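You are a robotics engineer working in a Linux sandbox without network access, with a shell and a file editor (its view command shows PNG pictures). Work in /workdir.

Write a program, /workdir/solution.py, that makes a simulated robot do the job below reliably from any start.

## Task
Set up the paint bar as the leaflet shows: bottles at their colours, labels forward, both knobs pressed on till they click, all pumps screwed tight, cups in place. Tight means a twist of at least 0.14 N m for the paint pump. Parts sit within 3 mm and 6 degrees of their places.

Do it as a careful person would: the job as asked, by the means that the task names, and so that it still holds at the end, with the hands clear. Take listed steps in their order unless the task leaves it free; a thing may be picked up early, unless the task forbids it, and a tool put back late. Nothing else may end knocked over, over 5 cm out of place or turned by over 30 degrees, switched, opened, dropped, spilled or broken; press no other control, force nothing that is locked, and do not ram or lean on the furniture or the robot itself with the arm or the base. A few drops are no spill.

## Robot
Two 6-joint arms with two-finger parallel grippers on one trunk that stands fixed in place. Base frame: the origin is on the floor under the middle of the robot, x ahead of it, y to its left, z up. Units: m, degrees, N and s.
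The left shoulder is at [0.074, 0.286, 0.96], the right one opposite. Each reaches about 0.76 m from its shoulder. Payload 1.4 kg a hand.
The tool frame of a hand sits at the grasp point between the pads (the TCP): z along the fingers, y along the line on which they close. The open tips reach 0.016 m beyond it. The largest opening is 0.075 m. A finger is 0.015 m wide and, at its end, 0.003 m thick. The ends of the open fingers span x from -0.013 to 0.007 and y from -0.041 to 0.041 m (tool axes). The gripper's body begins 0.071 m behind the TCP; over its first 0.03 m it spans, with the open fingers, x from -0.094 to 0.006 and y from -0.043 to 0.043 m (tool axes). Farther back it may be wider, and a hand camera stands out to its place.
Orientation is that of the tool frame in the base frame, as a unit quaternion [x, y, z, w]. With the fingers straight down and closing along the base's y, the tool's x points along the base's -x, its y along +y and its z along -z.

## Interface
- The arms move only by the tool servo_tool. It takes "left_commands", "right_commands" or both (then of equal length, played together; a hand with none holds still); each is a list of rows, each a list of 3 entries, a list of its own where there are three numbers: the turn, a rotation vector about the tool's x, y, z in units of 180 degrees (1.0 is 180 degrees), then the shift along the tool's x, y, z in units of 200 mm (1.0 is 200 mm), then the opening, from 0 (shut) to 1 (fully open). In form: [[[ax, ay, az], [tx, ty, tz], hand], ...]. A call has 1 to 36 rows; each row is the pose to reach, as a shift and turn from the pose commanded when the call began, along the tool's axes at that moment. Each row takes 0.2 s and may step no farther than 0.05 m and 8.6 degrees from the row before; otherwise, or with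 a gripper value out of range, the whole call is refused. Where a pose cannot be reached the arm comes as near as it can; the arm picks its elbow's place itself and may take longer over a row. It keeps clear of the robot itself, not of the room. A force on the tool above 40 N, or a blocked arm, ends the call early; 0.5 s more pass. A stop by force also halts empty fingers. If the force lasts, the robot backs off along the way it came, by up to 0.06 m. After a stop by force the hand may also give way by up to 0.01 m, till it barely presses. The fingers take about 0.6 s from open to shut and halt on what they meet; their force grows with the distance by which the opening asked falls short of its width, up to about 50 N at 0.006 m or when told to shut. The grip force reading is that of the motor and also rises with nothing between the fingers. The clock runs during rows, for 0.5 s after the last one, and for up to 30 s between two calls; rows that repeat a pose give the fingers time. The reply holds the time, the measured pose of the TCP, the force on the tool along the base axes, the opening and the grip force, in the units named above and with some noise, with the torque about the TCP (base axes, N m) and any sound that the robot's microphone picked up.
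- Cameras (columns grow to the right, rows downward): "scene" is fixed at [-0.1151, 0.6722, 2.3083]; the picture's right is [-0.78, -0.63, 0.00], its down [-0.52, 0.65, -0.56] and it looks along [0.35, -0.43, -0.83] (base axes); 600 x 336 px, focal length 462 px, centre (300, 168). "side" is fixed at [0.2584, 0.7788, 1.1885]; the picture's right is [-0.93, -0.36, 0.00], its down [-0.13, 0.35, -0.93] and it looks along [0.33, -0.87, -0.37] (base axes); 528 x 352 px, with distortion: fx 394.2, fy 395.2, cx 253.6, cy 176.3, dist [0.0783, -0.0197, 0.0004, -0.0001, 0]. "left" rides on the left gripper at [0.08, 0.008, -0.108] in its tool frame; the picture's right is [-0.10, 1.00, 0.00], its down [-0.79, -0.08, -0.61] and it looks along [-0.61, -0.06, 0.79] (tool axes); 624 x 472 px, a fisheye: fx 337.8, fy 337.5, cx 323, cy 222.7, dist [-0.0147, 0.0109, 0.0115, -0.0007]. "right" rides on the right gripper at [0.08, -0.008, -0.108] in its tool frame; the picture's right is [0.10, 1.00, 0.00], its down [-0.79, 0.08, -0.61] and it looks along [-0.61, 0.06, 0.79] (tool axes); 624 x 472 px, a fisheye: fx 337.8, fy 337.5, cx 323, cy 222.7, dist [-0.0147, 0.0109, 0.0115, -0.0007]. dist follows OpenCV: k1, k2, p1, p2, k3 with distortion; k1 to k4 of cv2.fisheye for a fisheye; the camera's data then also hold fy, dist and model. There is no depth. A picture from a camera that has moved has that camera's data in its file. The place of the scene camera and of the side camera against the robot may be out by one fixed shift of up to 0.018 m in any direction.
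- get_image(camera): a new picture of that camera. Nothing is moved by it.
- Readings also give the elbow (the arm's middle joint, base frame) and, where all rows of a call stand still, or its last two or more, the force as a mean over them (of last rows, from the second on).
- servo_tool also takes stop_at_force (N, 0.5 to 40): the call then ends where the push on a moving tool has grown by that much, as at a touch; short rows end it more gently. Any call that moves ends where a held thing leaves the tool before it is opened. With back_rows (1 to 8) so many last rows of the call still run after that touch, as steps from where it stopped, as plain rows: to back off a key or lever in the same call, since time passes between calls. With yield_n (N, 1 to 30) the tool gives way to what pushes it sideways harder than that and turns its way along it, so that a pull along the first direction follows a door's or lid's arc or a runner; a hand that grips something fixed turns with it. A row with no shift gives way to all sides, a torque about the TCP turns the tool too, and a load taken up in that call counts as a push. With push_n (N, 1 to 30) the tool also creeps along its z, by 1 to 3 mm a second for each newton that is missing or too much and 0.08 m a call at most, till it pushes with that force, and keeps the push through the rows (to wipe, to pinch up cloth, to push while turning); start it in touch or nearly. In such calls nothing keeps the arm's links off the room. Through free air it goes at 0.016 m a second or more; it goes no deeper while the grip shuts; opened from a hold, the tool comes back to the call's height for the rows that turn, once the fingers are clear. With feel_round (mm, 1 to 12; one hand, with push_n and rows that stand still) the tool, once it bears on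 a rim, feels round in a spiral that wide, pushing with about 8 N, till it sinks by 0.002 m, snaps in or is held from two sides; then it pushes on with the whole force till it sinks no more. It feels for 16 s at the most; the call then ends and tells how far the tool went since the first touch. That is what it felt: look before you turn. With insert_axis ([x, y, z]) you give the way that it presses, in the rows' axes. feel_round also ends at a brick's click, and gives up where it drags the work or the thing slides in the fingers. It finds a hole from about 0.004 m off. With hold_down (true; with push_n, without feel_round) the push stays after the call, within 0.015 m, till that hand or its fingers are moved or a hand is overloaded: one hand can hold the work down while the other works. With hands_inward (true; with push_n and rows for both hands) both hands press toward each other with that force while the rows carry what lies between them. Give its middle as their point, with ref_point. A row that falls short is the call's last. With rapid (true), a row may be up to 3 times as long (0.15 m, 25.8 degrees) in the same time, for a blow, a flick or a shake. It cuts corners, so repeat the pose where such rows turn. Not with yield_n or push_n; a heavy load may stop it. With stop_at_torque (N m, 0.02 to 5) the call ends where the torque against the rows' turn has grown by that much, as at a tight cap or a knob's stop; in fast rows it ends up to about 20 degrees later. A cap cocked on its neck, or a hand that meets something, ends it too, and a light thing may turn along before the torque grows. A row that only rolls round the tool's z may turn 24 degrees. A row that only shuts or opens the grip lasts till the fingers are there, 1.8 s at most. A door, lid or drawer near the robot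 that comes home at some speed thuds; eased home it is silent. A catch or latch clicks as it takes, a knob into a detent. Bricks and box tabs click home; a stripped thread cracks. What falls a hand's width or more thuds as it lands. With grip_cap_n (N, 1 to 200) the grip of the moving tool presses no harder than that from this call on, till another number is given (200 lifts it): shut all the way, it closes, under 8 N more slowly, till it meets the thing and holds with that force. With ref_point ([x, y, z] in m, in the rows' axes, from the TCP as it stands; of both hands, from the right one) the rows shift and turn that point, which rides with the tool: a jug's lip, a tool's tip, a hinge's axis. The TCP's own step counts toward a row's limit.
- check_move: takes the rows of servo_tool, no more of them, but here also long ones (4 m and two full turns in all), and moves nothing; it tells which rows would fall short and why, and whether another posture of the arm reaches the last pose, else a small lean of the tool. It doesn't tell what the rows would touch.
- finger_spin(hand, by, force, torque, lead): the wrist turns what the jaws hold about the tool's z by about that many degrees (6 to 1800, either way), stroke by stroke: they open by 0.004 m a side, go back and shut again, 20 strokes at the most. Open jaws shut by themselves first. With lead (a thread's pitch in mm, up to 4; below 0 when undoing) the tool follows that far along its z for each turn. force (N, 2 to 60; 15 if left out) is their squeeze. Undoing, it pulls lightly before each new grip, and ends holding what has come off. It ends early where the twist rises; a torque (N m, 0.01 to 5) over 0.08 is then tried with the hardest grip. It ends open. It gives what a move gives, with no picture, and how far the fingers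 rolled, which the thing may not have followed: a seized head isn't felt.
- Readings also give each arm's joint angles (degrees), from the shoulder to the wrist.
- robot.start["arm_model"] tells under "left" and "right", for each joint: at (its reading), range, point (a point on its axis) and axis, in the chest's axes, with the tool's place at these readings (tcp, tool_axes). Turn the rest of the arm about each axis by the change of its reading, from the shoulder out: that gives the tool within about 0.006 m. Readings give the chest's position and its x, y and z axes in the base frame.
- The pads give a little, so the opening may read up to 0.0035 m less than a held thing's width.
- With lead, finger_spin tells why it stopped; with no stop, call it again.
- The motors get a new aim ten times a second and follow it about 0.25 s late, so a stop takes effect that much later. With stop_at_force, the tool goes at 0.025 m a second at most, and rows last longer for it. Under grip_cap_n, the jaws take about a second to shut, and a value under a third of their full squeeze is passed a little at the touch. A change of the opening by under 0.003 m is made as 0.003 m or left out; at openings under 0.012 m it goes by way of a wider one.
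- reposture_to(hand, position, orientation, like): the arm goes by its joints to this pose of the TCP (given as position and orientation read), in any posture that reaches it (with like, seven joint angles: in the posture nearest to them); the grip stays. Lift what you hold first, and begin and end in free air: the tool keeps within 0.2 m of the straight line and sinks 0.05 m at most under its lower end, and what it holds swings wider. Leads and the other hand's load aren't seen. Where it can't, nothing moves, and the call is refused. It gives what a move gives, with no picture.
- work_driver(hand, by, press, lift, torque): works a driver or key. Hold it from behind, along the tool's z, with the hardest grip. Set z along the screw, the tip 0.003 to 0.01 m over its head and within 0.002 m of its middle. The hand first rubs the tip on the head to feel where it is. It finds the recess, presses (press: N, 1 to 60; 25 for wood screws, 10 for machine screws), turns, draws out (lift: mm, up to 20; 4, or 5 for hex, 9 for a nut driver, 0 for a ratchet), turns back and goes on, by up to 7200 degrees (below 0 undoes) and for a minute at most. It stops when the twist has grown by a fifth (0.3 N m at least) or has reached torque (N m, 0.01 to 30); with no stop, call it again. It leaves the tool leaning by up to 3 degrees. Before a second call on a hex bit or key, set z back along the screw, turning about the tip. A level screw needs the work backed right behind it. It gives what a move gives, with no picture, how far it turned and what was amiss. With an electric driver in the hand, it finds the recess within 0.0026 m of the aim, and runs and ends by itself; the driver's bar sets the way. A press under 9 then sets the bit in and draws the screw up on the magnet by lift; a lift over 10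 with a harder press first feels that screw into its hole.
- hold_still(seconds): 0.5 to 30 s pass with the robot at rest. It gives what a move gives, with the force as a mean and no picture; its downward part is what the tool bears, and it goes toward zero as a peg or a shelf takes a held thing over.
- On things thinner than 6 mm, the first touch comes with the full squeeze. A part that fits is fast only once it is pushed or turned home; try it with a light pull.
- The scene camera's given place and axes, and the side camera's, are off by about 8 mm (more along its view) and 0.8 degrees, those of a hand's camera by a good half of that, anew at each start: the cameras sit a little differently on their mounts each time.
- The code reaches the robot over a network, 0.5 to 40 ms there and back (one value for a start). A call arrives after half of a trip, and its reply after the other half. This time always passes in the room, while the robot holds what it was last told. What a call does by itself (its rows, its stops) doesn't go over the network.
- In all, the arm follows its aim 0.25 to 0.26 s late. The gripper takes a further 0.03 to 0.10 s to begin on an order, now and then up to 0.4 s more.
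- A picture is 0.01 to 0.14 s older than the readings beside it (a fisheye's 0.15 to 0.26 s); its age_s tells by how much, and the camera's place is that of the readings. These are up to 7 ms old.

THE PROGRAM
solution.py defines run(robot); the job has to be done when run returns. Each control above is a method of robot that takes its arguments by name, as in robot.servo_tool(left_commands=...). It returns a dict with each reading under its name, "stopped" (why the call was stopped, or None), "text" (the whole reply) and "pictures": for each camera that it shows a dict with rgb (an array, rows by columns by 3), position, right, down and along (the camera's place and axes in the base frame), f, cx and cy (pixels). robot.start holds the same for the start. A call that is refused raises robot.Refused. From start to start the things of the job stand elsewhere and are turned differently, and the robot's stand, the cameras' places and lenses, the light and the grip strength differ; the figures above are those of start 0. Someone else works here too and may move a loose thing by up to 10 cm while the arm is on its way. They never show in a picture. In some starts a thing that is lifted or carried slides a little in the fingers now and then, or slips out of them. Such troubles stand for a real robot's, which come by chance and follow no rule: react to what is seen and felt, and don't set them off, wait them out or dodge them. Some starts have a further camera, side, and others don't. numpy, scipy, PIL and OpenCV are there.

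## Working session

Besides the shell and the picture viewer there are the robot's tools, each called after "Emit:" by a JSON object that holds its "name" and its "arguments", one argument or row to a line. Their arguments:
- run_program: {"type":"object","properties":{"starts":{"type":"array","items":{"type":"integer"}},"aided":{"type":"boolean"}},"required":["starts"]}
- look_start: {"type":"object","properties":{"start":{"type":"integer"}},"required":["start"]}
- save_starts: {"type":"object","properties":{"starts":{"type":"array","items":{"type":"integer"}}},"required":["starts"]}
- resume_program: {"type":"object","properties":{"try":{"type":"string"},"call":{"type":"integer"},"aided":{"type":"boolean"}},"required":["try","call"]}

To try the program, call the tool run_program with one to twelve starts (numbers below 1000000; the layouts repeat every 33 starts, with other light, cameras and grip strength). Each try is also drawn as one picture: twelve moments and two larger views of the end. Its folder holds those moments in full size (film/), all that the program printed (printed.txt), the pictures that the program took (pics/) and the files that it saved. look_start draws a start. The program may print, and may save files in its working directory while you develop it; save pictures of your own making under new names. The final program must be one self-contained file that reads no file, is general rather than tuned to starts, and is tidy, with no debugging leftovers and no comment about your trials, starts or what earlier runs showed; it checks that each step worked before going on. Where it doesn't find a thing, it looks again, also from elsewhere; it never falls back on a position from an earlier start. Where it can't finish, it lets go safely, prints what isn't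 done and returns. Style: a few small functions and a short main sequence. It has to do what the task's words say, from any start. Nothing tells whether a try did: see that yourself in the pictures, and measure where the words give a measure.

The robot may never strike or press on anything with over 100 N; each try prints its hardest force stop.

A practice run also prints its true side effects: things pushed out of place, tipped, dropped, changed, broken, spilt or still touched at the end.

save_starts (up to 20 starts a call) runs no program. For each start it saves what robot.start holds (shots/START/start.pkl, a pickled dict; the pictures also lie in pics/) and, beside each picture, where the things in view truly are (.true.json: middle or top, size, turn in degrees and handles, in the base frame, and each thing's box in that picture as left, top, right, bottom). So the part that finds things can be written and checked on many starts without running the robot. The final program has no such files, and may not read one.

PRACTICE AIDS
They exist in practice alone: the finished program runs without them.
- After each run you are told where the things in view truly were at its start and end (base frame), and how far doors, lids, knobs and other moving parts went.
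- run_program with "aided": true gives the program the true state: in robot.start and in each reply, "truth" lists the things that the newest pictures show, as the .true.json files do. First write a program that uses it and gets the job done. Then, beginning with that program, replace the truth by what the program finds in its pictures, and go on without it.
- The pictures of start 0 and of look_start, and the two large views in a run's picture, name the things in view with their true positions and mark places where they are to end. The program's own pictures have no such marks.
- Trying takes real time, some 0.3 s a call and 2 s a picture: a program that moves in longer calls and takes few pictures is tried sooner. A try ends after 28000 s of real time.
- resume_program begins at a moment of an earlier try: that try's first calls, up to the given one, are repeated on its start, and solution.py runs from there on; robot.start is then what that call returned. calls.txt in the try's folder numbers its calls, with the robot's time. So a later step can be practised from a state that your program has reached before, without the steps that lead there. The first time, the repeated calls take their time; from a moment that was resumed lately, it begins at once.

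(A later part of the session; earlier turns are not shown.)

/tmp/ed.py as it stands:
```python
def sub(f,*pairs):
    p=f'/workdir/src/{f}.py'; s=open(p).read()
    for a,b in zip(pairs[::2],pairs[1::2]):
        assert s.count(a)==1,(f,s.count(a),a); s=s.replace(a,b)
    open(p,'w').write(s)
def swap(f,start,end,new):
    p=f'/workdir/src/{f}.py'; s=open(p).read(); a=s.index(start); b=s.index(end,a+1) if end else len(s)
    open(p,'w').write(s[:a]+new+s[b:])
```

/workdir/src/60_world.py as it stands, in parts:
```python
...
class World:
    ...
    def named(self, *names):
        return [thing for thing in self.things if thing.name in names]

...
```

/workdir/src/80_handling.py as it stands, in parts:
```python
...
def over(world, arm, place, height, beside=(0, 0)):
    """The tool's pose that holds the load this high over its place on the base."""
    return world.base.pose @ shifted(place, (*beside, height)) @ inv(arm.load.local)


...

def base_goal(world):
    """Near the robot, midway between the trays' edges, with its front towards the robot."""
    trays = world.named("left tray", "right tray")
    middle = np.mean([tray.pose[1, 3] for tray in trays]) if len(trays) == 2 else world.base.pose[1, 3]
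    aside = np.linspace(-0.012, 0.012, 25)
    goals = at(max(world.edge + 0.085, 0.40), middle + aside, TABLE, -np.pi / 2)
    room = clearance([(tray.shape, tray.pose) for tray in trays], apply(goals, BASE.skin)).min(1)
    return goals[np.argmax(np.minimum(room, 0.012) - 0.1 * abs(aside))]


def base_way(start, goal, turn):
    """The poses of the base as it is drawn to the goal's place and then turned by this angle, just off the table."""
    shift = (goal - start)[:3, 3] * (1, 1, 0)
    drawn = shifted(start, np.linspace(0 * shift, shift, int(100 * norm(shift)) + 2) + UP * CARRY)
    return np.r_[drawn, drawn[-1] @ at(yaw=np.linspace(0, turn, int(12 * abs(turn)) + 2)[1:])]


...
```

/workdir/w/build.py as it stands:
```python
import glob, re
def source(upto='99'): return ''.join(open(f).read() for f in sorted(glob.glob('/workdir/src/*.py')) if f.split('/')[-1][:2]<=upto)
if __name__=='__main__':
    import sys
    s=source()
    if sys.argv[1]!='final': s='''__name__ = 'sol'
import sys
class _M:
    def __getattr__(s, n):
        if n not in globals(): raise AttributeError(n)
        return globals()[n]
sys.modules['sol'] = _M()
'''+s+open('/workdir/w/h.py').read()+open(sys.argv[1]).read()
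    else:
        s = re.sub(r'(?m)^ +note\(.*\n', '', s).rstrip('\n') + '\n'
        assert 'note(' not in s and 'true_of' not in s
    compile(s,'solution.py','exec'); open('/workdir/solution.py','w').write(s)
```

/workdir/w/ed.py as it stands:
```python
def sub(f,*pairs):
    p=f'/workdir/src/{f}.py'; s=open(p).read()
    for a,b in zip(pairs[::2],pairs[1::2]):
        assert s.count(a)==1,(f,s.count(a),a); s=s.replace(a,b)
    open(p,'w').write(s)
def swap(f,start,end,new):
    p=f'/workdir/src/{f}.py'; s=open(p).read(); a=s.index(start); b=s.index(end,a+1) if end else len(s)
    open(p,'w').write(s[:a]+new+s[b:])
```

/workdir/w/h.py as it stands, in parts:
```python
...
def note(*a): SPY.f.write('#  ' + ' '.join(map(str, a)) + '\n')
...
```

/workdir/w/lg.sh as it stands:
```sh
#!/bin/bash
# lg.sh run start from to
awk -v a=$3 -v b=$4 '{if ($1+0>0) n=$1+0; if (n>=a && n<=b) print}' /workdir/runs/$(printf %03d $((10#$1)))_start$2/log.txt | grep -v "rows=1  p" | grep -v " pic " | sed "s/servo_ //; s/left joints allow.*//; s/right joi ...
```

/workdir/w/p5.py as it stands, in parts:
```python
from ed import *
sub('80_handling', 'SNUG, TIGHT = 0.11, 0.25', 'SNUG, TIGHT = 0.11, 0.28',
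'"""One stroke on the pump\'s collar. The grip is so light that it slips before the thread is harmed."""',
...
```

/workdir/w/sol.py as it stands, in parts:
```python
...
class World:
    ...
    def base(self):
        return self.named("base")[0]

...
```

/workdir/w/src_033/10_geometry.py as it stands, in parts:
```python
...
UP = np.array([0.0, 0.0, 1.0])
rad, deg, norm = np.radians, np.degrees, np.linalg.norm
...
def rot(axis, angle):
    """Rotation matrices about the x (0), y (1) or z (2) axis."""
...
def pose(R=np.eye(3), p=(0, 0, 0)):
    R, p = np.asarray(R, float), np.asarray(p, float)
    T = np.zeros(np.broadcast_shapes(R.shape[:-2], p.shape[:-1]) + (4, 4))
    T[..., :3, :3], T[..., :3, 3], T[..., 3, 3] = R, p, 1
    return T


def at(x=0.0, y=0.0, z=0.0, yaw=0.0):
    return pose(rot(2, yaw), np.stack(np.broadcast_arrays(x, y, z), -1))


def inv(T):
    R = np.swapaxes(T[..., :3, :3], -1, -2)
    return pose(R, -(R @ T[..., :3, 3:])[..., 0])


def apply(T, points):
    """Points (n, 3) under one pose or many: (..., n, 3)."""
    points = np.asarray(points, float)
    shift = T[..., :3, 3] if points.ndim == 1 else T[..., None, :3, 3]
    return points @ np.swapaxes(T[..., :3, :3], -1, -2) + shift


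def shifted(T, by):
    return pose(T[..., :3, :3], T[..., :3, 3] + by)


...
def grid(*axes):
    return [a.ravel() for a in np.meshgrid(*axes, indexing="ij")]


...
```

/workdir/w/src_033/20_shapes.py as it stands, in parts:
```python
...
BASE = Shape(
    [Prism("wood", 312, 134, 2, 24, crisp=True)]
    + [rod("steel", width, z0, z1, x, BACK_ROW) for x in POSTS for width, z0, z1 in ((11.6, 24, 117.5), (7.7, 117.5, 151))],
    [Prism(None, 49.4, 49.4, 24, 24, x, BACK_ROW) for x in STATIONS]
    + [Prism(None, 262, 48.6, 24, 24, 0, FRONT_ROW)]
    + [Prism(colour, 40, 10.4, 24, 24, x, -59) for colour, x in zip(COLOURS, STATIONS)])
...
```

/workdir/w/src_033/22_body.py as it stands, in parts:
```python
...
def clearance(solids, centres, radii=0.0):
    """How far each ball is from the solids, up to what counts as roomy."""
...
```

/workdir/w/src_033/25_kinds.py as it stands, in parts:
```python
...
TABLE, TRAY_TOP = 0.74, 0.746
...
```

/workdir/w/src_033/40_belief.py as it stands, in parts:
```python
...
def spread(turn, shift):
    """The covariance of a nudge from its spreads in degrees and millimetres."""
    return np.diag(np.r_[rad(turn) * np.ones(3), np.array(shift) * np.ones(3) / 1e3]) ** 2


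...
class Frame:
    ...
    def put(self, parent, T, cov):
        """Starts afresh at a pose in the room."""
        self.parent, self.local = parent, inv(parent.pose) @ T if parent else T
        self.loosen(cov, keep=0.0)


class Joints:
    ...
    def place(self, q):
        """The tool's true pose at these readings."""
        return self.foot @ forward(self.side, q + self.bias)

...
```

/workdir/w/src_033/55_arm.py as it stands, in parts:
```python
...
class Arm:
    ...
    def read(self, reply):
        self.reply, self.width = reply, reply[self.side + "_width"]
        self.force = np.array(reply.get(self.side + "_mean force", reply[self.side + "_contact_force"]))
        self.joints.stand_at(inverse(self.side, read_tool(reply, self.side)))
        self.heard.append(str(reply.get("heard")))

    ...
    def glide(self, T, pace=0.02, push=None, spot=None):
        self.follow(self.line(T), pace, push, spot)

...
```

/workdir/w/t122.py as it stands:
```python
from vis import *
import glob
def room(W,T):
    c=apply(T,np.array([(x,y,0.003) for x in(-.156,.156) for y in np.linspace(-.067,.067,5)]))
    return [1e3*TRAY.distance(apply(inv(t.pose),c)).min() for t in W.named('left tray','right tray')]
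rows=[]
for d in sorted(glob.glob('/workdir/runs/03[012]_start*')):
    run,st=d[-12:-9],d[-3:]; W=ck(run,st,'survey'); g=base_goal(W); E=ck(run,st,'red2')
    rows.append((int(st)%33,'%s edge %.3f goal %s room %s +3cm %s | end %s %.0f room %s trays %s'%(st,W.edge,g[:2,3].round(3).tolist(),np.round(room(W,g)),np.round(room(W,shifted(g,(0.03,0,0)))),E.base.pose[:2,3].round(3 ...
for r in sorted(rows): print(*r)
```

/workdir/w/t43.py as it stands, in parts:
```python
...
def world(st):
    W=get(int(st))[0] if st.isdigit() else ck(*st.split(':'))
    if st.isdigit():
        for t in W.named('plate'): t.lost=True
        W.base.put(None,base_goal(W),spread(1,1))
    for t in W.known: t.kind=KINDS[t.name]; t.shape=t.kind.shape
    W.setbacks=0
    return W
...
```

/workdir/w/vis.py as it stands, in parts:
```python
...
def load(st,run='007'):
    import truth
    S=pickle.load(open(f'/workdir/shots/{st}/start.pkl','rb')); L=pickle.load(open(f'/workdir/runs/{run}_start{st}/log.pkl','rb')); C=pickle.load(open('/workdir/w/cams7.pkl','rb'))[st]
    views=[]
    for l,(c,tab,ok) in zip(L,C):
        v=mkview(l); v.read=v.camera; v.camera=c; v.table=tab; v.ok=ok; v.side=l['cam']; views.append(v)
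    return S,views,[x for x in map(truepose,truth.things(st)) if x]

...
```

```bash
cd /workdir/w; python - <<'E'
from ed import *
swap('80_handling','def base_goal(world):','def base_way(','''def base_goal(world):
    """Near the robot, between the trays and clear of their edges, with its front towards the robot."""
    trays = world.named("left tray", "right tray")
    middle = np.mean([tray.pose[1, 3] for tray in trays]) if len(trays) == 2 else world.base.pose[1, 3]
    back, aside = grid(np.linspace(0, 0.05, 6), np.linspace(-0.012, 0.012, 25))
    goals = at(np.maximum(world.edge + 0.085, 0.40 + back), middle + aside, TABLE, -np.pi / 2)
    room = clearance([(tray.shape, tray.pose) for tray in trays], apply(goals, BASE.skin)).min(1)
    return goals[np.argmax(np.minimum(room, 0.008) - 0.02 * (back + abs(aside)))]


''')
E
python t122.py | cut -c1-62 | sed -n '1,5p;13,15p'
cat e3.py > e8.py; cat >> e8.py <<'E'
# test only: let go of each cup at a slant once, so that it may wedge
_lower, FORCED = lower_in, []
def lower_in(world, arm, place, seat):
    ok = _lower(world, arm, place, seat)
    if ok and seat.name == 'cup' and not any(seat is s for s in FORCED):
        FORCED.append(seat); a = rad((-13, 13, -16, -11)[len(FORCED) - 1])
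        arm.glide(over(world, arm, place, 0.005), 0.004, 0 * UP)
        P = at(*place[:3, 3] + (0, 0, 0.011)); T = P @ pose(rot(0, a)) @ inv(P) @ shifted(place, UP * 0.004)
        arm.glide(world.base.pose @ T @ inv(arm.load.local), 0.004, 0 * UP)
        arm.glide(world.base.pose @ shifted(T, -UP * 0.002) @ inv(arm.load.local), 0.004, -0.5 * UP); note('FORCED', deg(a))
    return ok
E
cd ..; python w/build.py w/e8.py; grep -h "\[rail11\]" runs/03[12]_start*/log.txt | cat -n
```

```text
0 132 edge 0.308 goal [0.4, -0.087] room [31. 32.] +3cm [31. 3
1 133 edge 0.208 goal [0.4, -0.029] room [25. 25.] +3cm [25. 2
2 134 edge 0.224 goal [0.4, -0.079] room [23. 21.] +3cm [23. 2
3 135 edge 0.368 goal [0.453, -0.079] room [19. 25.] +3cm [19.
4 136 edge 0.300 goal [0.4, 0.025] room [25. 26.] +3cm [25. 25
15 114 edge 0.264 goal [0.4, -0.081] room [24. 23.] +3cm [24. 
16 115 edge 0.252 goal [0.45, -0.1] room [6. 7.] +3cm [ 7. 10.
17 116 edge 0.308 goal [0.4, -0.027] room [24. 25.] +3cm [24. 
     1	#  [rail11] call 1237 t=1713 cpu=124
     2	#  [rail11] call 1268 t=1816 cpu=145
     3	#  [rail11] call 1507 t=2210 cpu=251
     4	#  [rail11] call 1268 t=1814 cpu=166
     5	#  [rail11] call 1319 t=1854 cpu=138
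     6	#  [rail11] call 1577 t=2329 cpu=254
     7	#  [rail11] call 1512 t=2168 cpu=205
     8	#  [rail11] call 1749 t=2529 cpu=258
     9	#  [rail11] call 1295 t=1824 cpu=136
    10	#  [rail11] call 1264 t=1810 cpu=149
    11	#  [rail11] call 1356 t=1905 cpu=164
    12	#  [rail11] call 1461 t=2040 cpu=217
    13	#  [rail11] call 1330 t=1773 cpu=144
    14	#  [rail11] call 1374 t=1889 cpu=139
    15	#  [rail11] call 1428 t=2003 cpu=156
    16	#  [rail11] call 1922 t=2826 cpu=331
    17	#  [rail11] call 1395 t=2014 cpu=145
    18	#  [rail11] call 1470 t=2074 cpu=193
    19	#  [rail11] call 1345 t=1926 cpu=146
    20	#  [rail11] call 1254 t=1858 cpu=168
```

```bash
cd /workdir; cat w/resume.txt | tail -3; echo "120 /workdir/runs/031_start120/ck_rail11.pkl" > w/resume.txt; sed -n '1236,1238p' runs/031_start120/calls.txt; grep -B2 "\[rail11\]" runs/031_start120/log.txt | cut -c1-120
```

```text
78 /workdir/runs/025_start78/ck_trouble108.pkl
1236 1712.6 s servo_tool
1237 1712.6 s get_image
1238 1717.8 s servo_tool
#  sits -0.4
#  done None
#  [rail11] call 1237 t=1713 cpu=124
```

Emit:
{"name": "resume_program", "arguments": {
  "try": "031_start120",
  "call": 1237,
  "aided": true
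}}

```text
start 120: the program ran to its end; ended at 2494 s after 626 calls; force stops 0; side effects: none; picture: runs/034_start120/film.png
truly, at the start (base frame, m): paint bar base middle [0.562, 0.024, 0.816], turned -92.0 degrees; white paint bottle middle [0.616, 0.309, 0.814], turned -171.0 degrees; portion cup middle [0.46, 0.413, 0.762], turned -90.0 degrees; yellow paint bottle middle [0.535, 0.325, 0.814], turned -94.0 degrees; portion cup middle [0.46, 0.333, 0.762], turned -90.0 degrees; red paint bottle middle [0.715, 0.374, 0.808], turned -93.0 degrees; portion cup middle [0.373, 0.443, 0.762], turned -65.0 degrees; blue paint bottle middle [0.563, 0.423, 0.814], turned -74.0 degrees; portion cup middle [0.371, 0.301, 0.762], turned 149.0 degrees; neck plate middle [0.509, -0.206, 0.758], turned 2.0 degrees; cup rail middle [0.51, 0.237, 0.754], turned 0.0 degrees; paint pump middle [0.419, -0.408, 0.755], turned -8.0 degrees; paint pump middle [0.484, -0.369, 0.823], turned 2.0 degrees; paint pump middle [0.556, -0.366, 0.823], turned 2.0 degrees; paint pump middle [0.677, -0.322, 0.762], turned -102.0 degrees; post knob middle [0.364, -0.287, 0.755], turned -44.0 degrees
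truly, at the end (base frame, m): paint bar base middle [0.4, 0.016, 0.816], turned -90.0 degrees; white paint bottle middle [0.43, 0.115, 0.816], turned -91.0 degrees; portion cup middle [0.374, -0.018, 0.778], turned 177.0 degrees; yellow paint bottle middle [0.431, 0.049, 0.816], turned -91.0 degrees; portion cup middle [0.373, -0.083, 0.778], turned -127.0 degrees; red paint bottle middle [0.432, -0.017, 0.816], turned -90.0 degrees; portion cup middle [0.373, 0.048, 0.778], turned -125.0 degrees; blue paint bottle middle [0.431, -0.083, 0.816], turned -91.0 degrees; portion cup middle [0.373, 0.115, 0.778], turned 116.0 degrees; neck plate middle [0.432, 0.016, 0.861], turned 90.0 degrees; cup rail middle [0.373, 0.015, 0.766], turned -90.0 degrees; paint pump middle [0.433, -0.012, 0.842], turned 164.0 degrees; paint pump middle [0.436, 0.115, 0.842], turned 91.0 degrees; paint pump middle [0.436, 0.049, 0.842], turned 81.0 degrees; paint pump middle [0.427, -0.08, 0.842], turned -119.0 degrees; post knob middle [0.43, 0.159, 0.881], turned 149.0 degrees
| 1283 cup does not sit in its seat | 1343 cup is not where it was | 1402 cup is not where it was cu1504 | 1548 cup does not sit in its seat cu1606 | 1650 cup does not sit in its seat cu1751 | 1803 cup does not sit in its seat cu1861 en1863 
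undone [] cpu 47
```

```bash
cd /workdir; grep -n "^#" runs/034_start120/log.txt | grep -v " look " | cut -c1-210
```

```text
1:#  take cup left cost 2.4 tilt 46 w 38 signs [0.]
21:#  width 36.1 cup true [-315.   63.   49.] yaw 1 tilt 0 z [0.772, 0.805] | mine [-316.3   64.5   48.6] yaw 100.9 tilt 1.0
43:#  dip [0. 0.] [-0.9 -1.7 -9.7]
51:#  sits -0.4 cup true [ 99. -28.  38.] yaw -40 tilt 1 z [0.762, 0.795] | mine [ 98.8 -28.   38.2] yaw 59.7 tilt 0.5
55:#  FORCED -13.0
61:#  sits 13.4
62:#  SETBACK the cup does not sit in its seat | insert < install
63:#  [trouble1283] call 1283 t=1779 cpu=11
118:#  missing []
119:#  take cup right cost 2.9 tilt 34 w 38 signs [0.]
127:#  SETBACK the cup is not where it was | reach_for < take < take < take_for < fetch < install
128:#  [trouble1343] call 1343 t=1856 cpu=14
183:#  missing []
184:#  take cup left cost 4.4 tilt 50 w 38 signs [0.]
191:#  SETBACK the cup is not where it was | reach_for < take < take < take_for < fetch < install
192:#  [trouble1402] call 1402 t=1926 cpu=16
246:#  missing []
247:#  take cup right cost 5.3 tilt 52 w 38 signs [0.]
267:#  width 35.6 cup true [100. -24.  73.] yaw -34 tilt 26 z [0.787, 0.839] | mine [100.2 -25.9  74.2] yaw 59.1 tilt 16.9
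293:#  dip [0. 0.] [ 3.1 -1.6 -8.8]
301:#  sits 0.9 cup true [ 99. -25.  41.] yaw -35 tilt 13 z [0.76, 0.801] | mine [ 99.  -23.7  38.7] yaw 59.8 tilt 2.9
307:#  sits 0.4
313:#  level False 1.1 [ 99.7 -27.1  22. ] cup true [ 99. -27.  38.] yaw -37 tilt 0 z [0.762, 0.794] | mine [ 99.4 -27.2  37.8] yaw 60.0 tilt 1.0
314:#  done cup true [ 99. -27.  38.] yaw -37 tilt 0 z [0.762, 0.794] | mine [ 99.4 -27.2  37.8] yaw 60.0 tilt 1.0
315:#  [cup12] call 1504 t=2036 cpu=22
316:#  take cup left cost 2.3 tilt 45 w 38 signs [0.]
335:#  width 36.5 cup true [-398.   59.   53.] yaw 0 tilt 0 z [0.777, 0.81] | mine [-400.6   61.7   53.3] yaw 123.8 tilt 1.4
356:#  dip [0. 0.] [-1.8 -0.8 -8.4]
364:#  sits -0.5 cup true [ 32. -28.  38.] yaw -94 tilt 1 z [0.762, 0.795] | mine [ 32.6 -27.7  38.1] yaw 29.6 tilt 0.4
368:#  FORCED 13.0
374:#  sits 6.0
375:#  SETBACK the cup does not sit in its seat | insert < install
376:#  [trouble1548] call 1548 t=2093 cpu=27
431:#  missing []
437:#  level False 0.3 [ 33.2 -26.7  22.1] cup true [ 33. -27.  38.] yaw -93 tilt 0 z [0.762, 0.794] | mine [ 33.2 -26.6  37.8] yaw 30.0 tilt 0.2
438:#  done cup true [ 33. -27.  38.] yaw -93 tilt 0 z [0.762, 0.794] | mine [ 33.2 -26.6  37.8] yaw 30.0 tilt 0.2
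439:#  [cup13] call 1606 t=2164 cpu=29
440:#  take cup left cost 2.3 tilt 15 w 38 signs [0.]
459:#  width 36.5 cup true [-428.  -27.   49.] yaw 26 tilt 0 z [0.773, 0.805] | mine [-427.9  -25.4   49.7] yaw 94.7 tilt 0.3
480:#  dip [0. 0.] [ -1.8  -2.1 -10.6]
488:#  sits -2.1 cup true [-33. -28.  38.] yaw -34 tilt 0 z [0.762, 0.794] | mine [-32.2 -27.6  36.6] yaw 29.6 tilt 0.4
492:#  FORCED -16.0
498:#  sits 13.3
499:#  SETBACK the cup does not sit in its seat | insert < install
500:#  [trouble1650] call 1650 t=2223 cpu=33
555:#  missing []
556:#  take cup right cost 3.5 tilt 19 w 38 signs [0.]
578:#  width 35.8 cup true [-31. -29.  68.] yaw -37 tilt 2 z [0.791, 0.825] | mine [-29.6 -31.9  71.7] yaw 29.2 tilt 14.1
596:#  dip [0. 0.] [ 0.4 -1.4 -6.5]
604:#  sits 4.6 cup true [-32. -28.  41.] yaw -35 tilt 15 z [0.759, 0.804] | mine [-31.7 -29.4  43.2] yaw 30.2 tilt 0.5
610:#  sits 1.6
618:#  level False 0.5 [-32.2 -26.7  22.8] cup true [-32. -27.  38.] yaw -35 tilt 0 z [0.762, 0.794] | mine [-32.4 -26.5  38.5] yaw 30.0 tilt 0.6
619:#  done cup true [-32. -27.  38.] yaw -35 tilt 0 z [0.762, 0.794] | mine [-32.4 -26.5  38.5] yaw 30.0 tilt 0.6
620:#  [cup14] call 1751 t=2347 cpu=40
621:#  take cup left cost 2.5 tilt 45 w 38 signs [0.]
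639:#  width 36.5 cup true [-284.  -28.   49.] yaw -121 tilt 1 z [0.772, 0.805] | mine [-284.9  -25.5   48.6] yaw 94.8 tilt 0.1
667:#  dip [0. 0.] [ 3.6  5.6 -0.2]
672:#  dip [2.3 2. ] [ 2.7  1.2 -6.8]
680:#  sits 0.2 cup true [-99. -27.  39.] yaw -155 tilt 4 z [0.761, 0.797] | mine [-98.7 -26.5  38.8] yaw 59.8 tilt 0.5
684:#  FORCED -11.0
690:#  sits 8.2
691:#  SETBACK the cup does not sit in its seat | insert < install
692:#  [trouble1803] call 1803 t=2419 cpu=45
747:#  missing []
753:#  level False 1.0 [-98.5 -27.2  22.4] cup true [-99. -27.  38.] yaw -154 tilt 0 z [0.762, 0.794] | mine [-98.8 -26.8  38.2] yaw 60.0 tilt 1.2
754:#  done cup true [-99. -27.  38.] yaw -154 tilt 0 z [0.762, 0.794] | mine [-98.8 -26.8  38.2] yaw 60.0 tilt 1.2
755:#  [cup15] call 1861 t=2488 cpu=47
758:#  [end] call 1863 t=2494 cpu=47
```

```bash
cd /workdir/w; cat e3.py > e8.py; cat >> e8.py <<'E'
# test only: let go of each cup at a slant once, and take it for seated
_lower, FORCED, BLIND = lower_in, [], []
def lower_in(world, arm, place, seat):
    ok = _lower(world, arm, place, seat)
    if ok and seat.name == 'cup' and not any(seat is s for s in FORCED):
        FORCED.append(seat); a = rad((-9, -11, -13, -14)[len(FORCED) - 1])
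        arm.glide(over(world, arm, place, 0.004), 0.004, 0 * UP)
        P = at(*place[:3, 3] + (0, 0, 0.011)); T = P @ pose(rot(0, a)) @ inv(P) @ shifted(place, UP * 0.003)
        arm.glide(world.base.pose @ T @ inv(arm.load.local), 0.004, 0 * UP)
        arm.glide(world.base.pose @ shifted(T, -UP * 0.002) @ inv(arm.load.local), 0.004, -0.5 * UP); note('FORCED', deg(a)); BLIND.append((arm.load, place, seat))
    return ok
_occupant = occupant
def occupant(world, seat):
    if BLIND and BLIND[0][2] is seat:
        cup, place, _ = BLIND.pop(); cup.put(world.base, world.base.pose @ place, spread((0.3, 0.3, 1), 0.6))
    return _occupant(world, seat)
E
cd ..; python w/build.py w/e8.py
```

```text
(no output)
```

Emit:
{"name": "resume_program", "arguments": {
  "try": "031_start120",
  "call": 1237,
  "aided": true
}}

```text
start 120: the program ran to its end; ended at 2198 s after 343 calls; force stops 0; side effects: none; picture: runs/035_start120/film.png
truly, at the start (base frame, m): paint bar base middle [0.562, 0.024, 0.816], turned -92.0 degrees; white paint bottle middle [0.616, 0.309, 0.814], turned -171.0 degrees; portion cup middle [0.46, 0.413, 0.762], turned -90.0 degrees; yellow paint bottle middle [0.535, 0.325, 0.814], turned -94.0 degrees; portion cup middle [0.46, 0.333, 0.762], turned -90.0 degrees; red paint bottle middle [0.715, 0.374, 0.808], turned -93.0 degrees; portion cup middle [0.373, 0.443, 0.762], turned -65.0 degrees; blue paint bottle middle [0.563, 0.423, 0.814], turned -74.0 degrees; portion cup middle [0.371, 0.301, 0.762], turned 149.0 degrees; neck plate middle [0.509, -0.206, 0.758], turned 2.0 degrees; cup rail middle [0.51, 0.237, 0.754], turned 0.0 degrees; paint pump middle [0.419, -0.408, 0.755], turned -8.0 degrees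; paint pump middle [0.484, -0.369, 0.823], turned 2.0 degrees; paint pump middle [0.556, -0.366, 0.823], turned 2.0 degrees; paint pump middle [0.677, -0.322, 0.762], turned -102.0 degrees; post knob middle [0.364, -0.287, 0.755], turned -44.0 degrees
truly, at the end (base frame, m): paint bar base middle [0.4, 0.016, 0.816], turned -90.0 degrees; white paint bottle middle [0.43, 0.115, 0.816], turned -91.0 degrees; portion cup middle [0.372, -0.018, 0.778], turned -179.0 degrees; yellow paint bottle middle [0.431, 0.05, 0.816], turned -91.0 degrees; portion cup middle [0.373, -0.084, 0.778], turned -130.0 degrees; red paint bottle middle [0.432, -0.017, 0.816], turned -90.0 degrees; portion cup middle [0.372, 0.115, 0.778], turned -6.0 degrees; blue paint bottle middle [0.431, -0.083, 0.816], turned -90.0 degrees; portion cup middle [0.372, 0.048, 0.778], turned 33.0 degrees; neck plate middle [0.431, 0.016, 0.861], turned 90.0 degrees; cup rail middle [0.372, 0.016, 0.766], turned -90.0 degrees; paint pump middle [0.433, -0.012, 0.842], turned 164.0 degrees; paint pump middle [0.435, 0.115, 0.842], turned 91.0 degrees; paint pump middle [0.436, 0.049, 0.842], turned 81.0 degrees; paint pump middle [0.426, -0.08, 0.842], turned -119.0 degrees; post knob middle [0.43, 0.159, 0.881], turned 149.0 degrees
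cu1287 cu1343 | 1358 left arm was stopped in row 6 (left hand cu1459 | 1473 left arm was stopped in row 12 (left han cu1578 en1580 
undone [] cpu 72
```

```bash
cd /workdir; grep -n "^#" runs/035_start120/log.txt | grep -v " look " | cut -c1-230; cd w; bash lg.sh 35 120 1350 1358; bash lg.sh 35 120 1465 1473
```

```text
1:#  take cup left cost 2.4 tilt 46 w 38 signs [0.]
20:#  width 36.3 cup true [-316.   64.   53.] yaw 1 tilt 0 z [0.777, 0.809] | mine [-316.8   65.2   53.1] yaw 101.0 tilt 1.1
41:#  dip [0. 0.] [-2.1 -0.5 -9.6]
49:#  sits -0.4 cup true [ 98. -27.  38.] yaw -40 tilt 1 z [0.762, 0.795] | mine [ 98.4 -27.1  38.2] yaw 59.9 tilt 0.5
53:#  FORCED -9.0
59:#  sits 3.8
67:#  level False 0.8 [ 99.3 -27.2  21.6] cup true [100. -28.  38.] yaw -40 tilt 0 z [0.762, 0.794] | mine [ 99.4 -27.2  37.4] yaw 60.0 tilt 0.7
68:#  done cup true [100. -28.  38.] yaw -40 tilt 0 z [0.762, 0.794] | mine [ 99.4 -27.2  37.4] yaw 60.0 tilt 0.7
69:#  [cup12] call 1287 t=1790 cpu=12
70:#  take cup left cost 2.4 tilt 45 w 38 signs [0.]
89:#  width 36.5 cup true [-397.   62.   52.] yaw 0 tilt 0 z [0.775, 0.808] | mine [-399.2   64.8   52. ] yaw 117.5 tilt 1.6
118:#  dip [0. 0.] [ -1.4  -0.4 -10. ]
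126:#  sits -0.1 cup true [ 32. -27.  39.] yaw -87 tilt 2 z [0.762, 0.796] | mine [ 31.9 -27.   38.6] yaw 29.9 tilt 0.3
130:#  FORCED -11.0
136:#  sits 5.3
144:#  level False 1.0 [ 32.6 -27.5  21.9] cup true [ 33. -28.  38.] yaw -89 tilt 0 z [0.762, 0.794] | mine [ 32.8 -27.4  37.7] yaw 30.0 tilt 0.9
145:#  done cup true [ 33. -28.  38.] yaw -89 tilt 0 z [0.762, 0.794] | mine [ 32.8 -27.4  37.7] yaw 30.0 tilt 0.9
146:#  [cup13] call 1343 t=1868 cpu=20
147:#  take cup left cost 2.3 tilt 15 w 38 signs [0.]
165:#  width 36.5 cup true [-428.  -25.   52.] yaw 26 tilt 1 z [0.776, 0.808] | mine [-428.5  -23.2   52.7] yaw 92.6 tilt 0.4
167:#  SETBACK the left arm was stopped in row 6 (left hand): the held thing left the tool; the commanded pose is now the measured one | take_stop < play < follow < _f < travel < insert < install
168:#  [trouble1358] call 1358 t=1893 cpu=24
227:#  missing []
228:#  take cup left cost 2.7 tilt 15 w 38 signs [0.]
245:#  width 36.4 cup true [-287.  -28.   52.] yaw -121 tilt 0 z [0.775, 0.808] | mine [-287.7  -26.4   52.2] yaw 91.9 tilt 0.4
264:#  dip [0. 0.] [-0.9 -1.3 -9.6]
272:#  sits -1.3 cup true [-34. -29.  38.] yaw 118 tilt 0 z [0.762, 0.795] | mine [-34.  -28.8  37.3] yaw -30.3 tilt 0.7
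276:#  FORCED -13.0
282:#  sits 8.7
288:#  level False 1.6 [-33.1 -27.1  22. ] cup true [-34. -28.  38.] yaw 123 tilt 0 z [0.762, 0.794] | mine [-33.1 -27.5  37.7] yaw -30.0 tilt 1.4
289:#  done cup true [-34. -28.  38.] yaw 123 tilt 0 z [0.762, 0.794] | mine [-33.1 -27.5  37.7] yaw -30.0 tilt 1.4
290:#  [cup14] call 1459 t=2032 cpu=48
291:#  take cup left cost 4.7 tilt 37 w 38 signs [0.]
308:#  width 36.5 cup true [-348.  -26.   50.] yaw 65 tilt 83 z [0.767, 0.814] | mine [-348.   -22.8   50. ] yaw -31.1 tilt 80.2
310:#  SETBACK the left arm was stopped in row 12 (left hand): the held thing left the tool; the commanded pose is now the measured one | take_stop < play < follow < _f < travel < insert < install
311:#  [trouble1473] call 1473 t=2049 cpu=50
370:#  missing []
371:#  take cup left cost 3.8 tilt 28 w 38 signs [0.]
387:#  width 37.0 cup true [-353.  -19.   50.] yaw 91 tilt 83 z [0.762, 0.818] | mine [-352.9  -17.6   52.8] yaw 169.7 tilt 80.1
407:#  dip [0. 0.] [-0.4 -1.  -7.9]
415:#  sits 0.1 cup true [-99. -28.  39.] yaw 83 tilt 3 z [0.761, 0.796] | mine [-98.8 -27.9  38.8] yaw 119.6 tilt 0.4
419:#  FORCED -14.0
425:#  sits 7.0
436:#  level False 1.1 [-99.  -26.9  22.2] cup true [-99. -28.  38.] yaw 84 tilt 0 z [0.762, 0.794] | mine [-99.5 -27.1  37.9] yaw 120.0 tilt 1.1
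437:#  done cup true [-99. -28.  38.] yaw 84 tilt 0 z [0.762, 0.794] | mine [-99.5 -27.1  37.9] yaw 120.0 tilt 1.1
438:#  [cup15] call 1578 t=2192 cpu=72
441:#  [end] call 1580 t=2198 cpu=72
1350 t=1883.3 l rows=2 p=[374.9 439.7 802.6] F=[-0.3, 0.1, -0.4] w=52.6 err=[ 2.3 1.4 -0.3] 0.4 
# look 1352 l cup 0.72/37(1)
1353 t=1885.2 l rows=3 p=[370.8 443.6 783.9] F=[0.3, -0.5, 0.8] w=52.6 err=[-0.2 -0.2 0.7] 0.2 
1354 t=1886.9 l rows=1 {'grip_cap_n': 5} p=[370.6 444.2 783.1] F=[-0.5, 0.0, 3.3] w=36.5 
1355 t=1888.2 l rows=4 p=[371.8 444.4 813. ] F=[0.4, -1.1, -0.3] w=36.5 err=[ 1.3 0.3 -0.2] 0.3 
# look 1357 l cup 0.82/27(1)
# width 36.5 cup true [-428. -25. 52.] yaw 26 tilt 1 z [0.776, 0.808] | mine [-428.5 -23.2 52.7] yaw 92.6 tilt 0.4
1358 t=1892.9 l rows=8 p=[409.9 385.1 805. ] F=[0.5, 0.5, 0.0] w=15.0 stopped in row 6 (left hand): the held thing left the tool; the comman err=[-4.5 7.9 3.2] 3.8 
# SETBACK the left arm was stopped in row 6 (left hand): the held thing left the tool; the commanded pose is now the measured one | take_stop < play < follow < _f < travel < insert < install
# [trouble1358] call 1358 t=1893 cpu=24
1465 t=2040.4 l rows=2 p=[354.4 349. 783.4] F=[-1.1, -0.3, 0.0] w=52.6 err=[-1.6 1.2 -0.6] 0.4 
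# look 1467 l cup 0.72/37(1) whi 0.62/11(0)
1468 t=2042.3 l rows=3 p=[365.3 356.7 768.5] F=[0.0, -0.3, 0.7] w=52.6 err=[1.2 0.6 0.9] 0.3 
1469 t=2044.0 l rows=1 {'grip_cap_n': 5} p=[366.6 356.3 767.9] F=[0.0, -0.5, 1.5] w=36.5 
1470 t=2045.3 l rows=4 p=[365.5 355.8 796.1] F=[0.2, -0.6, -1.6] w=36.5 err=[-1.1 -0.5 -2.1] 0.2 
# look 1472 l cup 0.75/25(4) whi 0.56/13(1)
# width 36.5 cup true [-348. -26. 50.] yaw 65 tilt 83 z [0.767, 0.814] | mine [-348. -22.8 50. ] yaw -31.1 tilt 80.2
1473 t=2049.3 l rows=23 p=[355. 280.4 809.9] F=[0.4, 0.6, -1.0] w=23.8 stopped in row 12 (left hand): the held thing left the tool; the comma err=[ -3.4 100.5 -19.8] 60.0 
# SETBACK the left arm was stopped in row 12 (left hand): the held thing left the tool; the commanded pose is now the measured one | take_stop < play < follow < _f < travel < insert < instal
# [trouble1473] call 1473 t=2049 cpu=50
```

```bash
cd /workdir/w; python - <<'E'
s=open('e8.py').read()
s=s.replace('(-9, -11, -13, -14)','(-13, -16, -16, -19)').replace('over(world, arm, place, 0.004), 0.004','over(world, arm, place, 0.005), 0.004').replace('shifted(place, UP * 0.003)','shifted(place, UP * 0.004)')
open('e8.py','w').write(s)
E
tail -18 e8.py; cd ..; python w/build.py w/e8.py
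```

```text
    persist(world, free_hands); save(world, 'end')
    print('\nundone', [seat.name for seat in SEATS if not is_done(world, seat)], 'cpu %.0f' % time.process_time())
# test only: let go of each cup at a slant once, and take it for seated
_lower, FORCED, BLIND = lower_in, [], []
def lower_in(world, arm, place, seat):
    ok = _lower(world, arm, place, seat)
    if ok and seat.name == 'cup' and not any(seat is s for s in FORCED):
        FORCED.append(seat); a = rad((-13, -16, -16, -19)[len(FORCED) - 1])
        arm.glide(over(world, arm, place, 0.005), 0.004, 0 * UP)
        P = at(*place[:3, 3] + (0, 0, 0.011)); T = P @ pose(rot(0, a)) @ inv(P) @ shifted(place, UP * 0.004)
        arm.glide(world.base.pose @ T @ inv(arm.load.local), 0.004, 0 * UP)
        arm.glide(world.base.pose @ shifted(T, -UP * 0.002) @ inv(arm.load.local), 0.004, -0.5 * UP); note('FORCED', deg(a)); BLIND.append((arm.load, place, seat))
    return ok
_occupant = occupant
def occupant(world, seat):
    if BLIND and BLIND[0][2] is seat:
        cup, place, _ = BLIND.pop(); cup.put(world.base, world.base.pose @ place, spread((0.3, 0.3, 1), 0.6))
    return _occupant(world, seat)
```

Emit:
{"name": "resume_program", "arguments": {
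  "try": "031_start120",
  "call": 1237,
  "aided": true
}}

```text
start 120: the program ran to its end; ended at 2323 s after 419 calls; force stops 0; side effects: none; picture: runs/036_start120/film.png
truly, at the start (base frame, m): paint bar base middle [0.562, 0.024, 0.816], turned -92.0 degrees; white paint bottle middle [0.616, 0.309, 0.814], turned -171.0 degrees; portion cup middle [0.46, 0.413, 0.762], turned -90.0 degrees; yellow paint bottle middle [0.535, 0.325, 0.814], turned -94.0 degrees; portion cup middle [0.46, 0.333, 0.762], turned -90.0 degrees; red paint bottle middle [0.715, 0.374, 0.808], turned -93.0 degrees; portion cup middle [0.373, 0.443, 0.762], turned -65.0 degrees; blue paint bottle middle [0.563, 0.423, 0.814], turned -74.0 degrees; portion cup middle [0.371, 0.301, 0.762], turned 149.0 degrees; neck plate middle [0.509, -0.206, 0.758], turned 2.0 degrees; cup rail middle [0.51, 0.237, 0.754], turned 0.0 degrees; paint pump middle [0.419, -0.408, 0.755], turned -8.0 degrees; paint pump middle [0.484, -0.369, 0.823], turned 2.0 degrees; paint pump middle [0.556, -0.366, 0.823], turned 2.0 degrees; paint pump middle [0.677, -0.322, 0.762], turned -102.0 degrees; post knob middle [0.364, -0.287, 0.755], turned -44.0 degrees
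truly, at the end (base frame, m): paint bar base middle [0.4, 0.016, 0.816], turned -90.0 degrees; white paint bottle middle [0.43, 0.115, 0.816], turned -91.0 degrees; portion cup middle [0.372, -0.083, 0.778], turned 179.0 degrees; yellow paint bottle middle [0.431, 0.049, 0.816], turned -91.0 degrees; portion cup middle [0.372, 0.115, 0.778], turned -135.0 degrees; red paint bottle middle [0.431, -0.017, 0.816], turned -90.0 degrees; portion cup middle [0.373, -0.018, 0.778], turned -66.0 degrees; blue paint bottle middle [0.431, -0.083, 0.816], turned -90.0 degrees; portion cup middle [0.372, 0.049, 0.778], turned 119.0 degrees; neck plate middle [0.432, 0.016, 0.861], turned 90.0 degrees; cup rail middle [0.373, 0.015, 0.766], turned -90.0 degrees; paint pump middle [0.432, -0.012, 0.842], turned 164.0 degrees; paint pump middle [0.436, 0.115, 0.842], turned 91.0 degrees; paint pump middle [0.436, 0.049, 0.842], turned 81.0 degrees; paint pump middle [0.427, -0.08, 0.842], turned -118.0 degrees; post knob middle [0.43, 0.159, 0.881], turned 149.0 degrees
| 1301 cup is not to be seen in its seat | 1389 cup was wedged at a slant cu1492 cu1544 cu1590 cu1654 en1656 
undone [] cpu 72
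```

```bash
cd /workdir; grep -n "^#" runs/036_start120/log.txt | grep -v " look " | cut -c1-200
```

```text
1:#  take cup left cost 2.4 tilt 46 w 38 signs [0.]
21:#  width 36.3 cup true [-315.   62.   48.] yaw 1 tilt 0 z [0.772, 0.805] | mine [-317.1   63.5   48.4] yaw 101.9 tilt 0.5
43:#  dip [0. 0.] [-2.1 -0.9 -8.6]
51:#  sits -0.3 cup true [ 99. -27.  38.] yaw -41 tilt 1 z [0.762, 0.795] | mine [ 99.  -26.8  38.4] yaw 59.7 tilt 0.1
55:#  FORCED -13.0
61:#  sits 14.1
84:#  level True 0.0 [ 99.  -27.5  23. ] cup true [ 98. -26.  43.] yaw -39 tilt 28 z [0.756, 0.81] | mine [ 98.9 -27.4  38.7] yaw 60.0 tilt 0.2
85:#  SETBACK the cup is not to be seen in its seat | prove_level < install
86:#  [trouble1301] call 1301 t=1816 cpu=13
140:#  missing []
146:#  level False 26.0 [ 97.9 -31.6  25.6] cup true [ 98. -26.  43.] yaw -39 tilt 28 z [0.756, 0.81] | mine [ 96.5 -24.7  39.6] yaw 57.1 tilt 26.2
147:#  take cup right cost 11.3 tilt 29 w 38 signs [0.]
163:#  width 35.7 cup true [100. -24.  70.] yaw -40 tilt 27 z [0.783, 0.837] | mine [101.9 -26.   67.1] yaw 56.5 tilt 26.8
185:#  SETBACK the cup was wedged at a slant | prove_level < install
186:#  [trouble1389] call 1389 t=1944 cpu=36
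240:#  missing []
241:#  take cup left cost 2.5 tilt 45 w 38 signs [0.]
261:#  width 36.5 cup true [-395.   60.   52.] yaw 0 tilt 0 z [0.776, 0.809] | mine [-396.1   62.5   52.8] yaw 120.7 tilt 1.5
284:#  dip [0. 0.] [-2.3 -0.7 -8.5]
292:#  sits -0.2 cup true [ 98. -28.  39.] yaw -91 tilt 1 z [0.762, 0.795] | mine [ 97.8 -27.8  38.4] yaw 30.0 tilt 0.3
298:#  sits -0.3
306:#  level False 0.0 [ 97.8 -28.3  22.1] cup true [ 98. -28.  38.] yaw -91 tilt 0 z [0.762, 0.794] | mine [ 97.8 -28.1  37.9] yaw 30.0 tilt 0.2
307:#  done cup true [ 98. -28.  38.] yaw -91 tilt 0 z [0.762, 0.794] | mine [ 97.8 -28.1  37.9] yaw 30.0 tilt 0.2
308:#  [cup12] call 1492 t=2067 cpu=46
309:#  take cup left cost 2.7 tilt 46 w 38 signs [0.]
330:#  width 35.6 cup true [-431.  -26.   54.] yaw 28 tilt 6 z [0.776, 0.813] | mine [-432.1  -23.2   54. ] yaw 91.9 tilt 5.3
351:#  dip [0. 0.] [-0.7  0.1 -9.7]
359:#  sits -0.4 cup true [ 33. -27.  39.] yaw 26 tilt 1 z [0.762, 0.795] | mine [ 32.8 -26.4  38.3] yaw 89.9 tilt 0.2
363:#  FORCED -16.0
369:#  sits 12.4
377:#  level False 0.6 [ 33.5 -26.7  21.8] cup true [ 34. -27.  38.] yaw 25 tilt 0 z [0.762, 0.794] | mine [ 33.5 -26.7  37.5] yaw 90.0 tilt 0.4
378:#  done cup true [ 34. -27.  38.] yaw 25 tilt 0 z [0.762, 0.794] | mine [ 33.5 -26.7  37.5] yaw 90.0 tilt 0.4
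379:#  [cup13] call 1544 t=2142 cpu=53
380:#  take cup left cost 2.4 tilt 46 w 38 signs [0.]
399:#  width 36.3 cup true [-284.  -27.   54.] yaw -121 tilt 0 z [0.778, 0.81] | mine [-285.9  -24.5   53.7] yaw 90.0 tilt 0.7
418:#  dip [0. 0.] [-0.7 -0.5 -7.5]
426:#  sits -0.7 cup true [-33. -29.  38.] yaw -150 tilt 1 z [0.762, 0.795] | mine [-33.4 -27.9  38.1] yaw 59.9 tilt 0.2
430:#  FORCED -16.0
436:#  sits 13.7
442:#  level False 1.1 [-34.5 -28.   22.4] cup true [-34. -29.  38.] yaw -151 tilt 0 z [0.762, 0.794] | mine [-34.4 -28.1  38.2] yaw 60.0 tilt 0.9
443:#  done cup true [-34. -29.  38.] yaw -151 tilt 0 z [0.762, 0.794] | mine [-34.4 -28.1  38.2] yaw 60.0 tilt 0.9
444:#  [cup14] call 1590 t=2209 cpu=59
445:#  take cup right cost 4.5 tilt 31 w 38 signs [0.]
465:#  width 37.2 cup true [398.  78.  50.] yaw 52 tilt 1 z [0.774, 0.807] | mine [398.9  78.2  50.1] yaw 154.5 tilt 0.9
499:#  dip [0. 0.] [ 0.5 -0.1 -9.3]
507:#  sits -0.4 cup true [-97. -28.  39.] yaw -42 tilt 1 z [0.762, 0.795] | mine [-96.7 -27.8  38.1] yaw 59.7 tilt 0.6
512:#  FORCED -19.0
518:#  sits 0.8
527:#  level False 1.2 [-98.6 -27.4  22.1] cup true [-99. -28.  38.] yaw -45 tilt 0 z [0.762, 0.794] | mine [-98.9 -27.5  37.8] yaw 60.0 tilt 1.2
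528:#  done cup true [-99. -28.  38.] yaw -45 tilt 0 z [0.762, 0.794] | mine [-98.9 -27.5  37.8] yaw 60.0 tilt 1.2
529:#  [cup15] call 1654 t=2316 cpu=72
532:#  [end] call 1656 t=2323 cpu=72
```

```bash
cd /workdir; python w/build.py final; cp -r src w/src_037; cp solution.py w/solution_037.py; diff w/solution_033.py solution.py; grep -n "open(\|pickle\|truth\|note(" solution.py; python -m pyflakes solution.py 2>/dev/null; df -h . | tail -1
```

```text
1101,1102c1101,1102
<         """Whether it may have left its seat: it is small, not made fast, and was missed there."""
<         return self.name in ("knob", "pump", "cup") and not self.fast and self.missed
---
>         """Whether it may have left its seat: it is small, nothing holds it there, and it was missed."""
>         return self.missed and (self.name == "cup" or self.name in ("knob", "pump") and not self.fast)
1326c1326
<         thing.signs, thing.missed, thing.lost = 0 * thing.signs, False, False
---
>         thing.signs, thing.missed, thing.lost, thing.fast = 0 * thing.signs, False, False, False
1874c1874
<     """Looks at a thing from close by, from further sides while it is not clear which way round it lies."""
---
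>     """Looks at a thing from close by, from further sides while it is not clear which way round it lies. Tells whether that became clear."""
1885c1885
<         proved = thing in world.look(arm, thing)
---
>         proved = thing in world.look(arm, *filter(None, (thing.parent, thing)))
1889c1889,1890
<             return
---
>             return True
>     return False
2339c2340,2353
< FASTEN = {"knob": press_on, "pump": screw_on}
---
> def prove_level(world, cup):
>     """Looks at the cup from close by, with its lean left open. If it is wedged at a slant, it is laid aside to be put in anew."""
>     cup.put(world.base, cup.pose, spread(8, (2, 2, 3)))
>     cup.missed = not examine(world, cup)
>     if cup.missed:
>         raise Trouble("the cup is not to be seen in its seat")
>     cup.fast = lean(cup.local) < rad(4.5)
>     if not cup.fast:
>         cup.put(None, cup.pose, cup.play(2))
>         lay_aside(world, cup, ())
>         raise Trouble("the cup was wedged at a slant")
> 
> 
> FASTEN = {"knob": press_on, "pump": screw_on, "cup": prove_level}
2348,2350c2362,2368
<     """Near the robot, midway between the trays, with its front towards the robot."""
<     trays = [tray.pose[1, 3] for tray in world.named("left tray", "right tray")]
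<     return at(max(world.edge + 0.085, 0.40), np.mean(trays) if len(trays) == 2 else world.base.pose[1, 3], TABLE, -np.pi / 2)
---
>     """Near the robot, between the trays and clear of their edges, with its front towards the robot."""
>     trays = world.named("left tray", "right tray")
>     middle = np.mean([tray.pose[1, 3] for tray in trays]) if len(trays) == 2 else world.base.pose[1, 3]
>     back, aside = grid(np.linspace(0, 0.05, 6), np.linspace(-0.012, 0.012, 25))
>     goals = at(np.maximum(world.edge + 0.085, 0.40 + back), middle + aside, TABLE, -np.pi / 2)
>     room = clearance([(tray.shape, tray.pose) for tray in trays], apply(goals, BASE.skin)).min(1)
>     return goals[np.argmax(np.minimum(room, 0.008) - 0.02 * (back + abs(aside)))]
/dev/vda        252G   47G   35G  57% /
```

```bash
cd /workdir/w; python - <<'E'
from ed import *
sub('75_looking','''which way round it lies. Tells whether that became clear."""''','''which way round it lies.
    Tells whether it was seen well."""''')
E
cd ..; python w/build.py final; rm -r w/src_037; cp -r src w/src_037; cp solution.py w/solution_037.py; python -c "import ast;ast.parse(open('solution.py').read())"; wc -l solution.py
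```

```text
2511 solution.py
```

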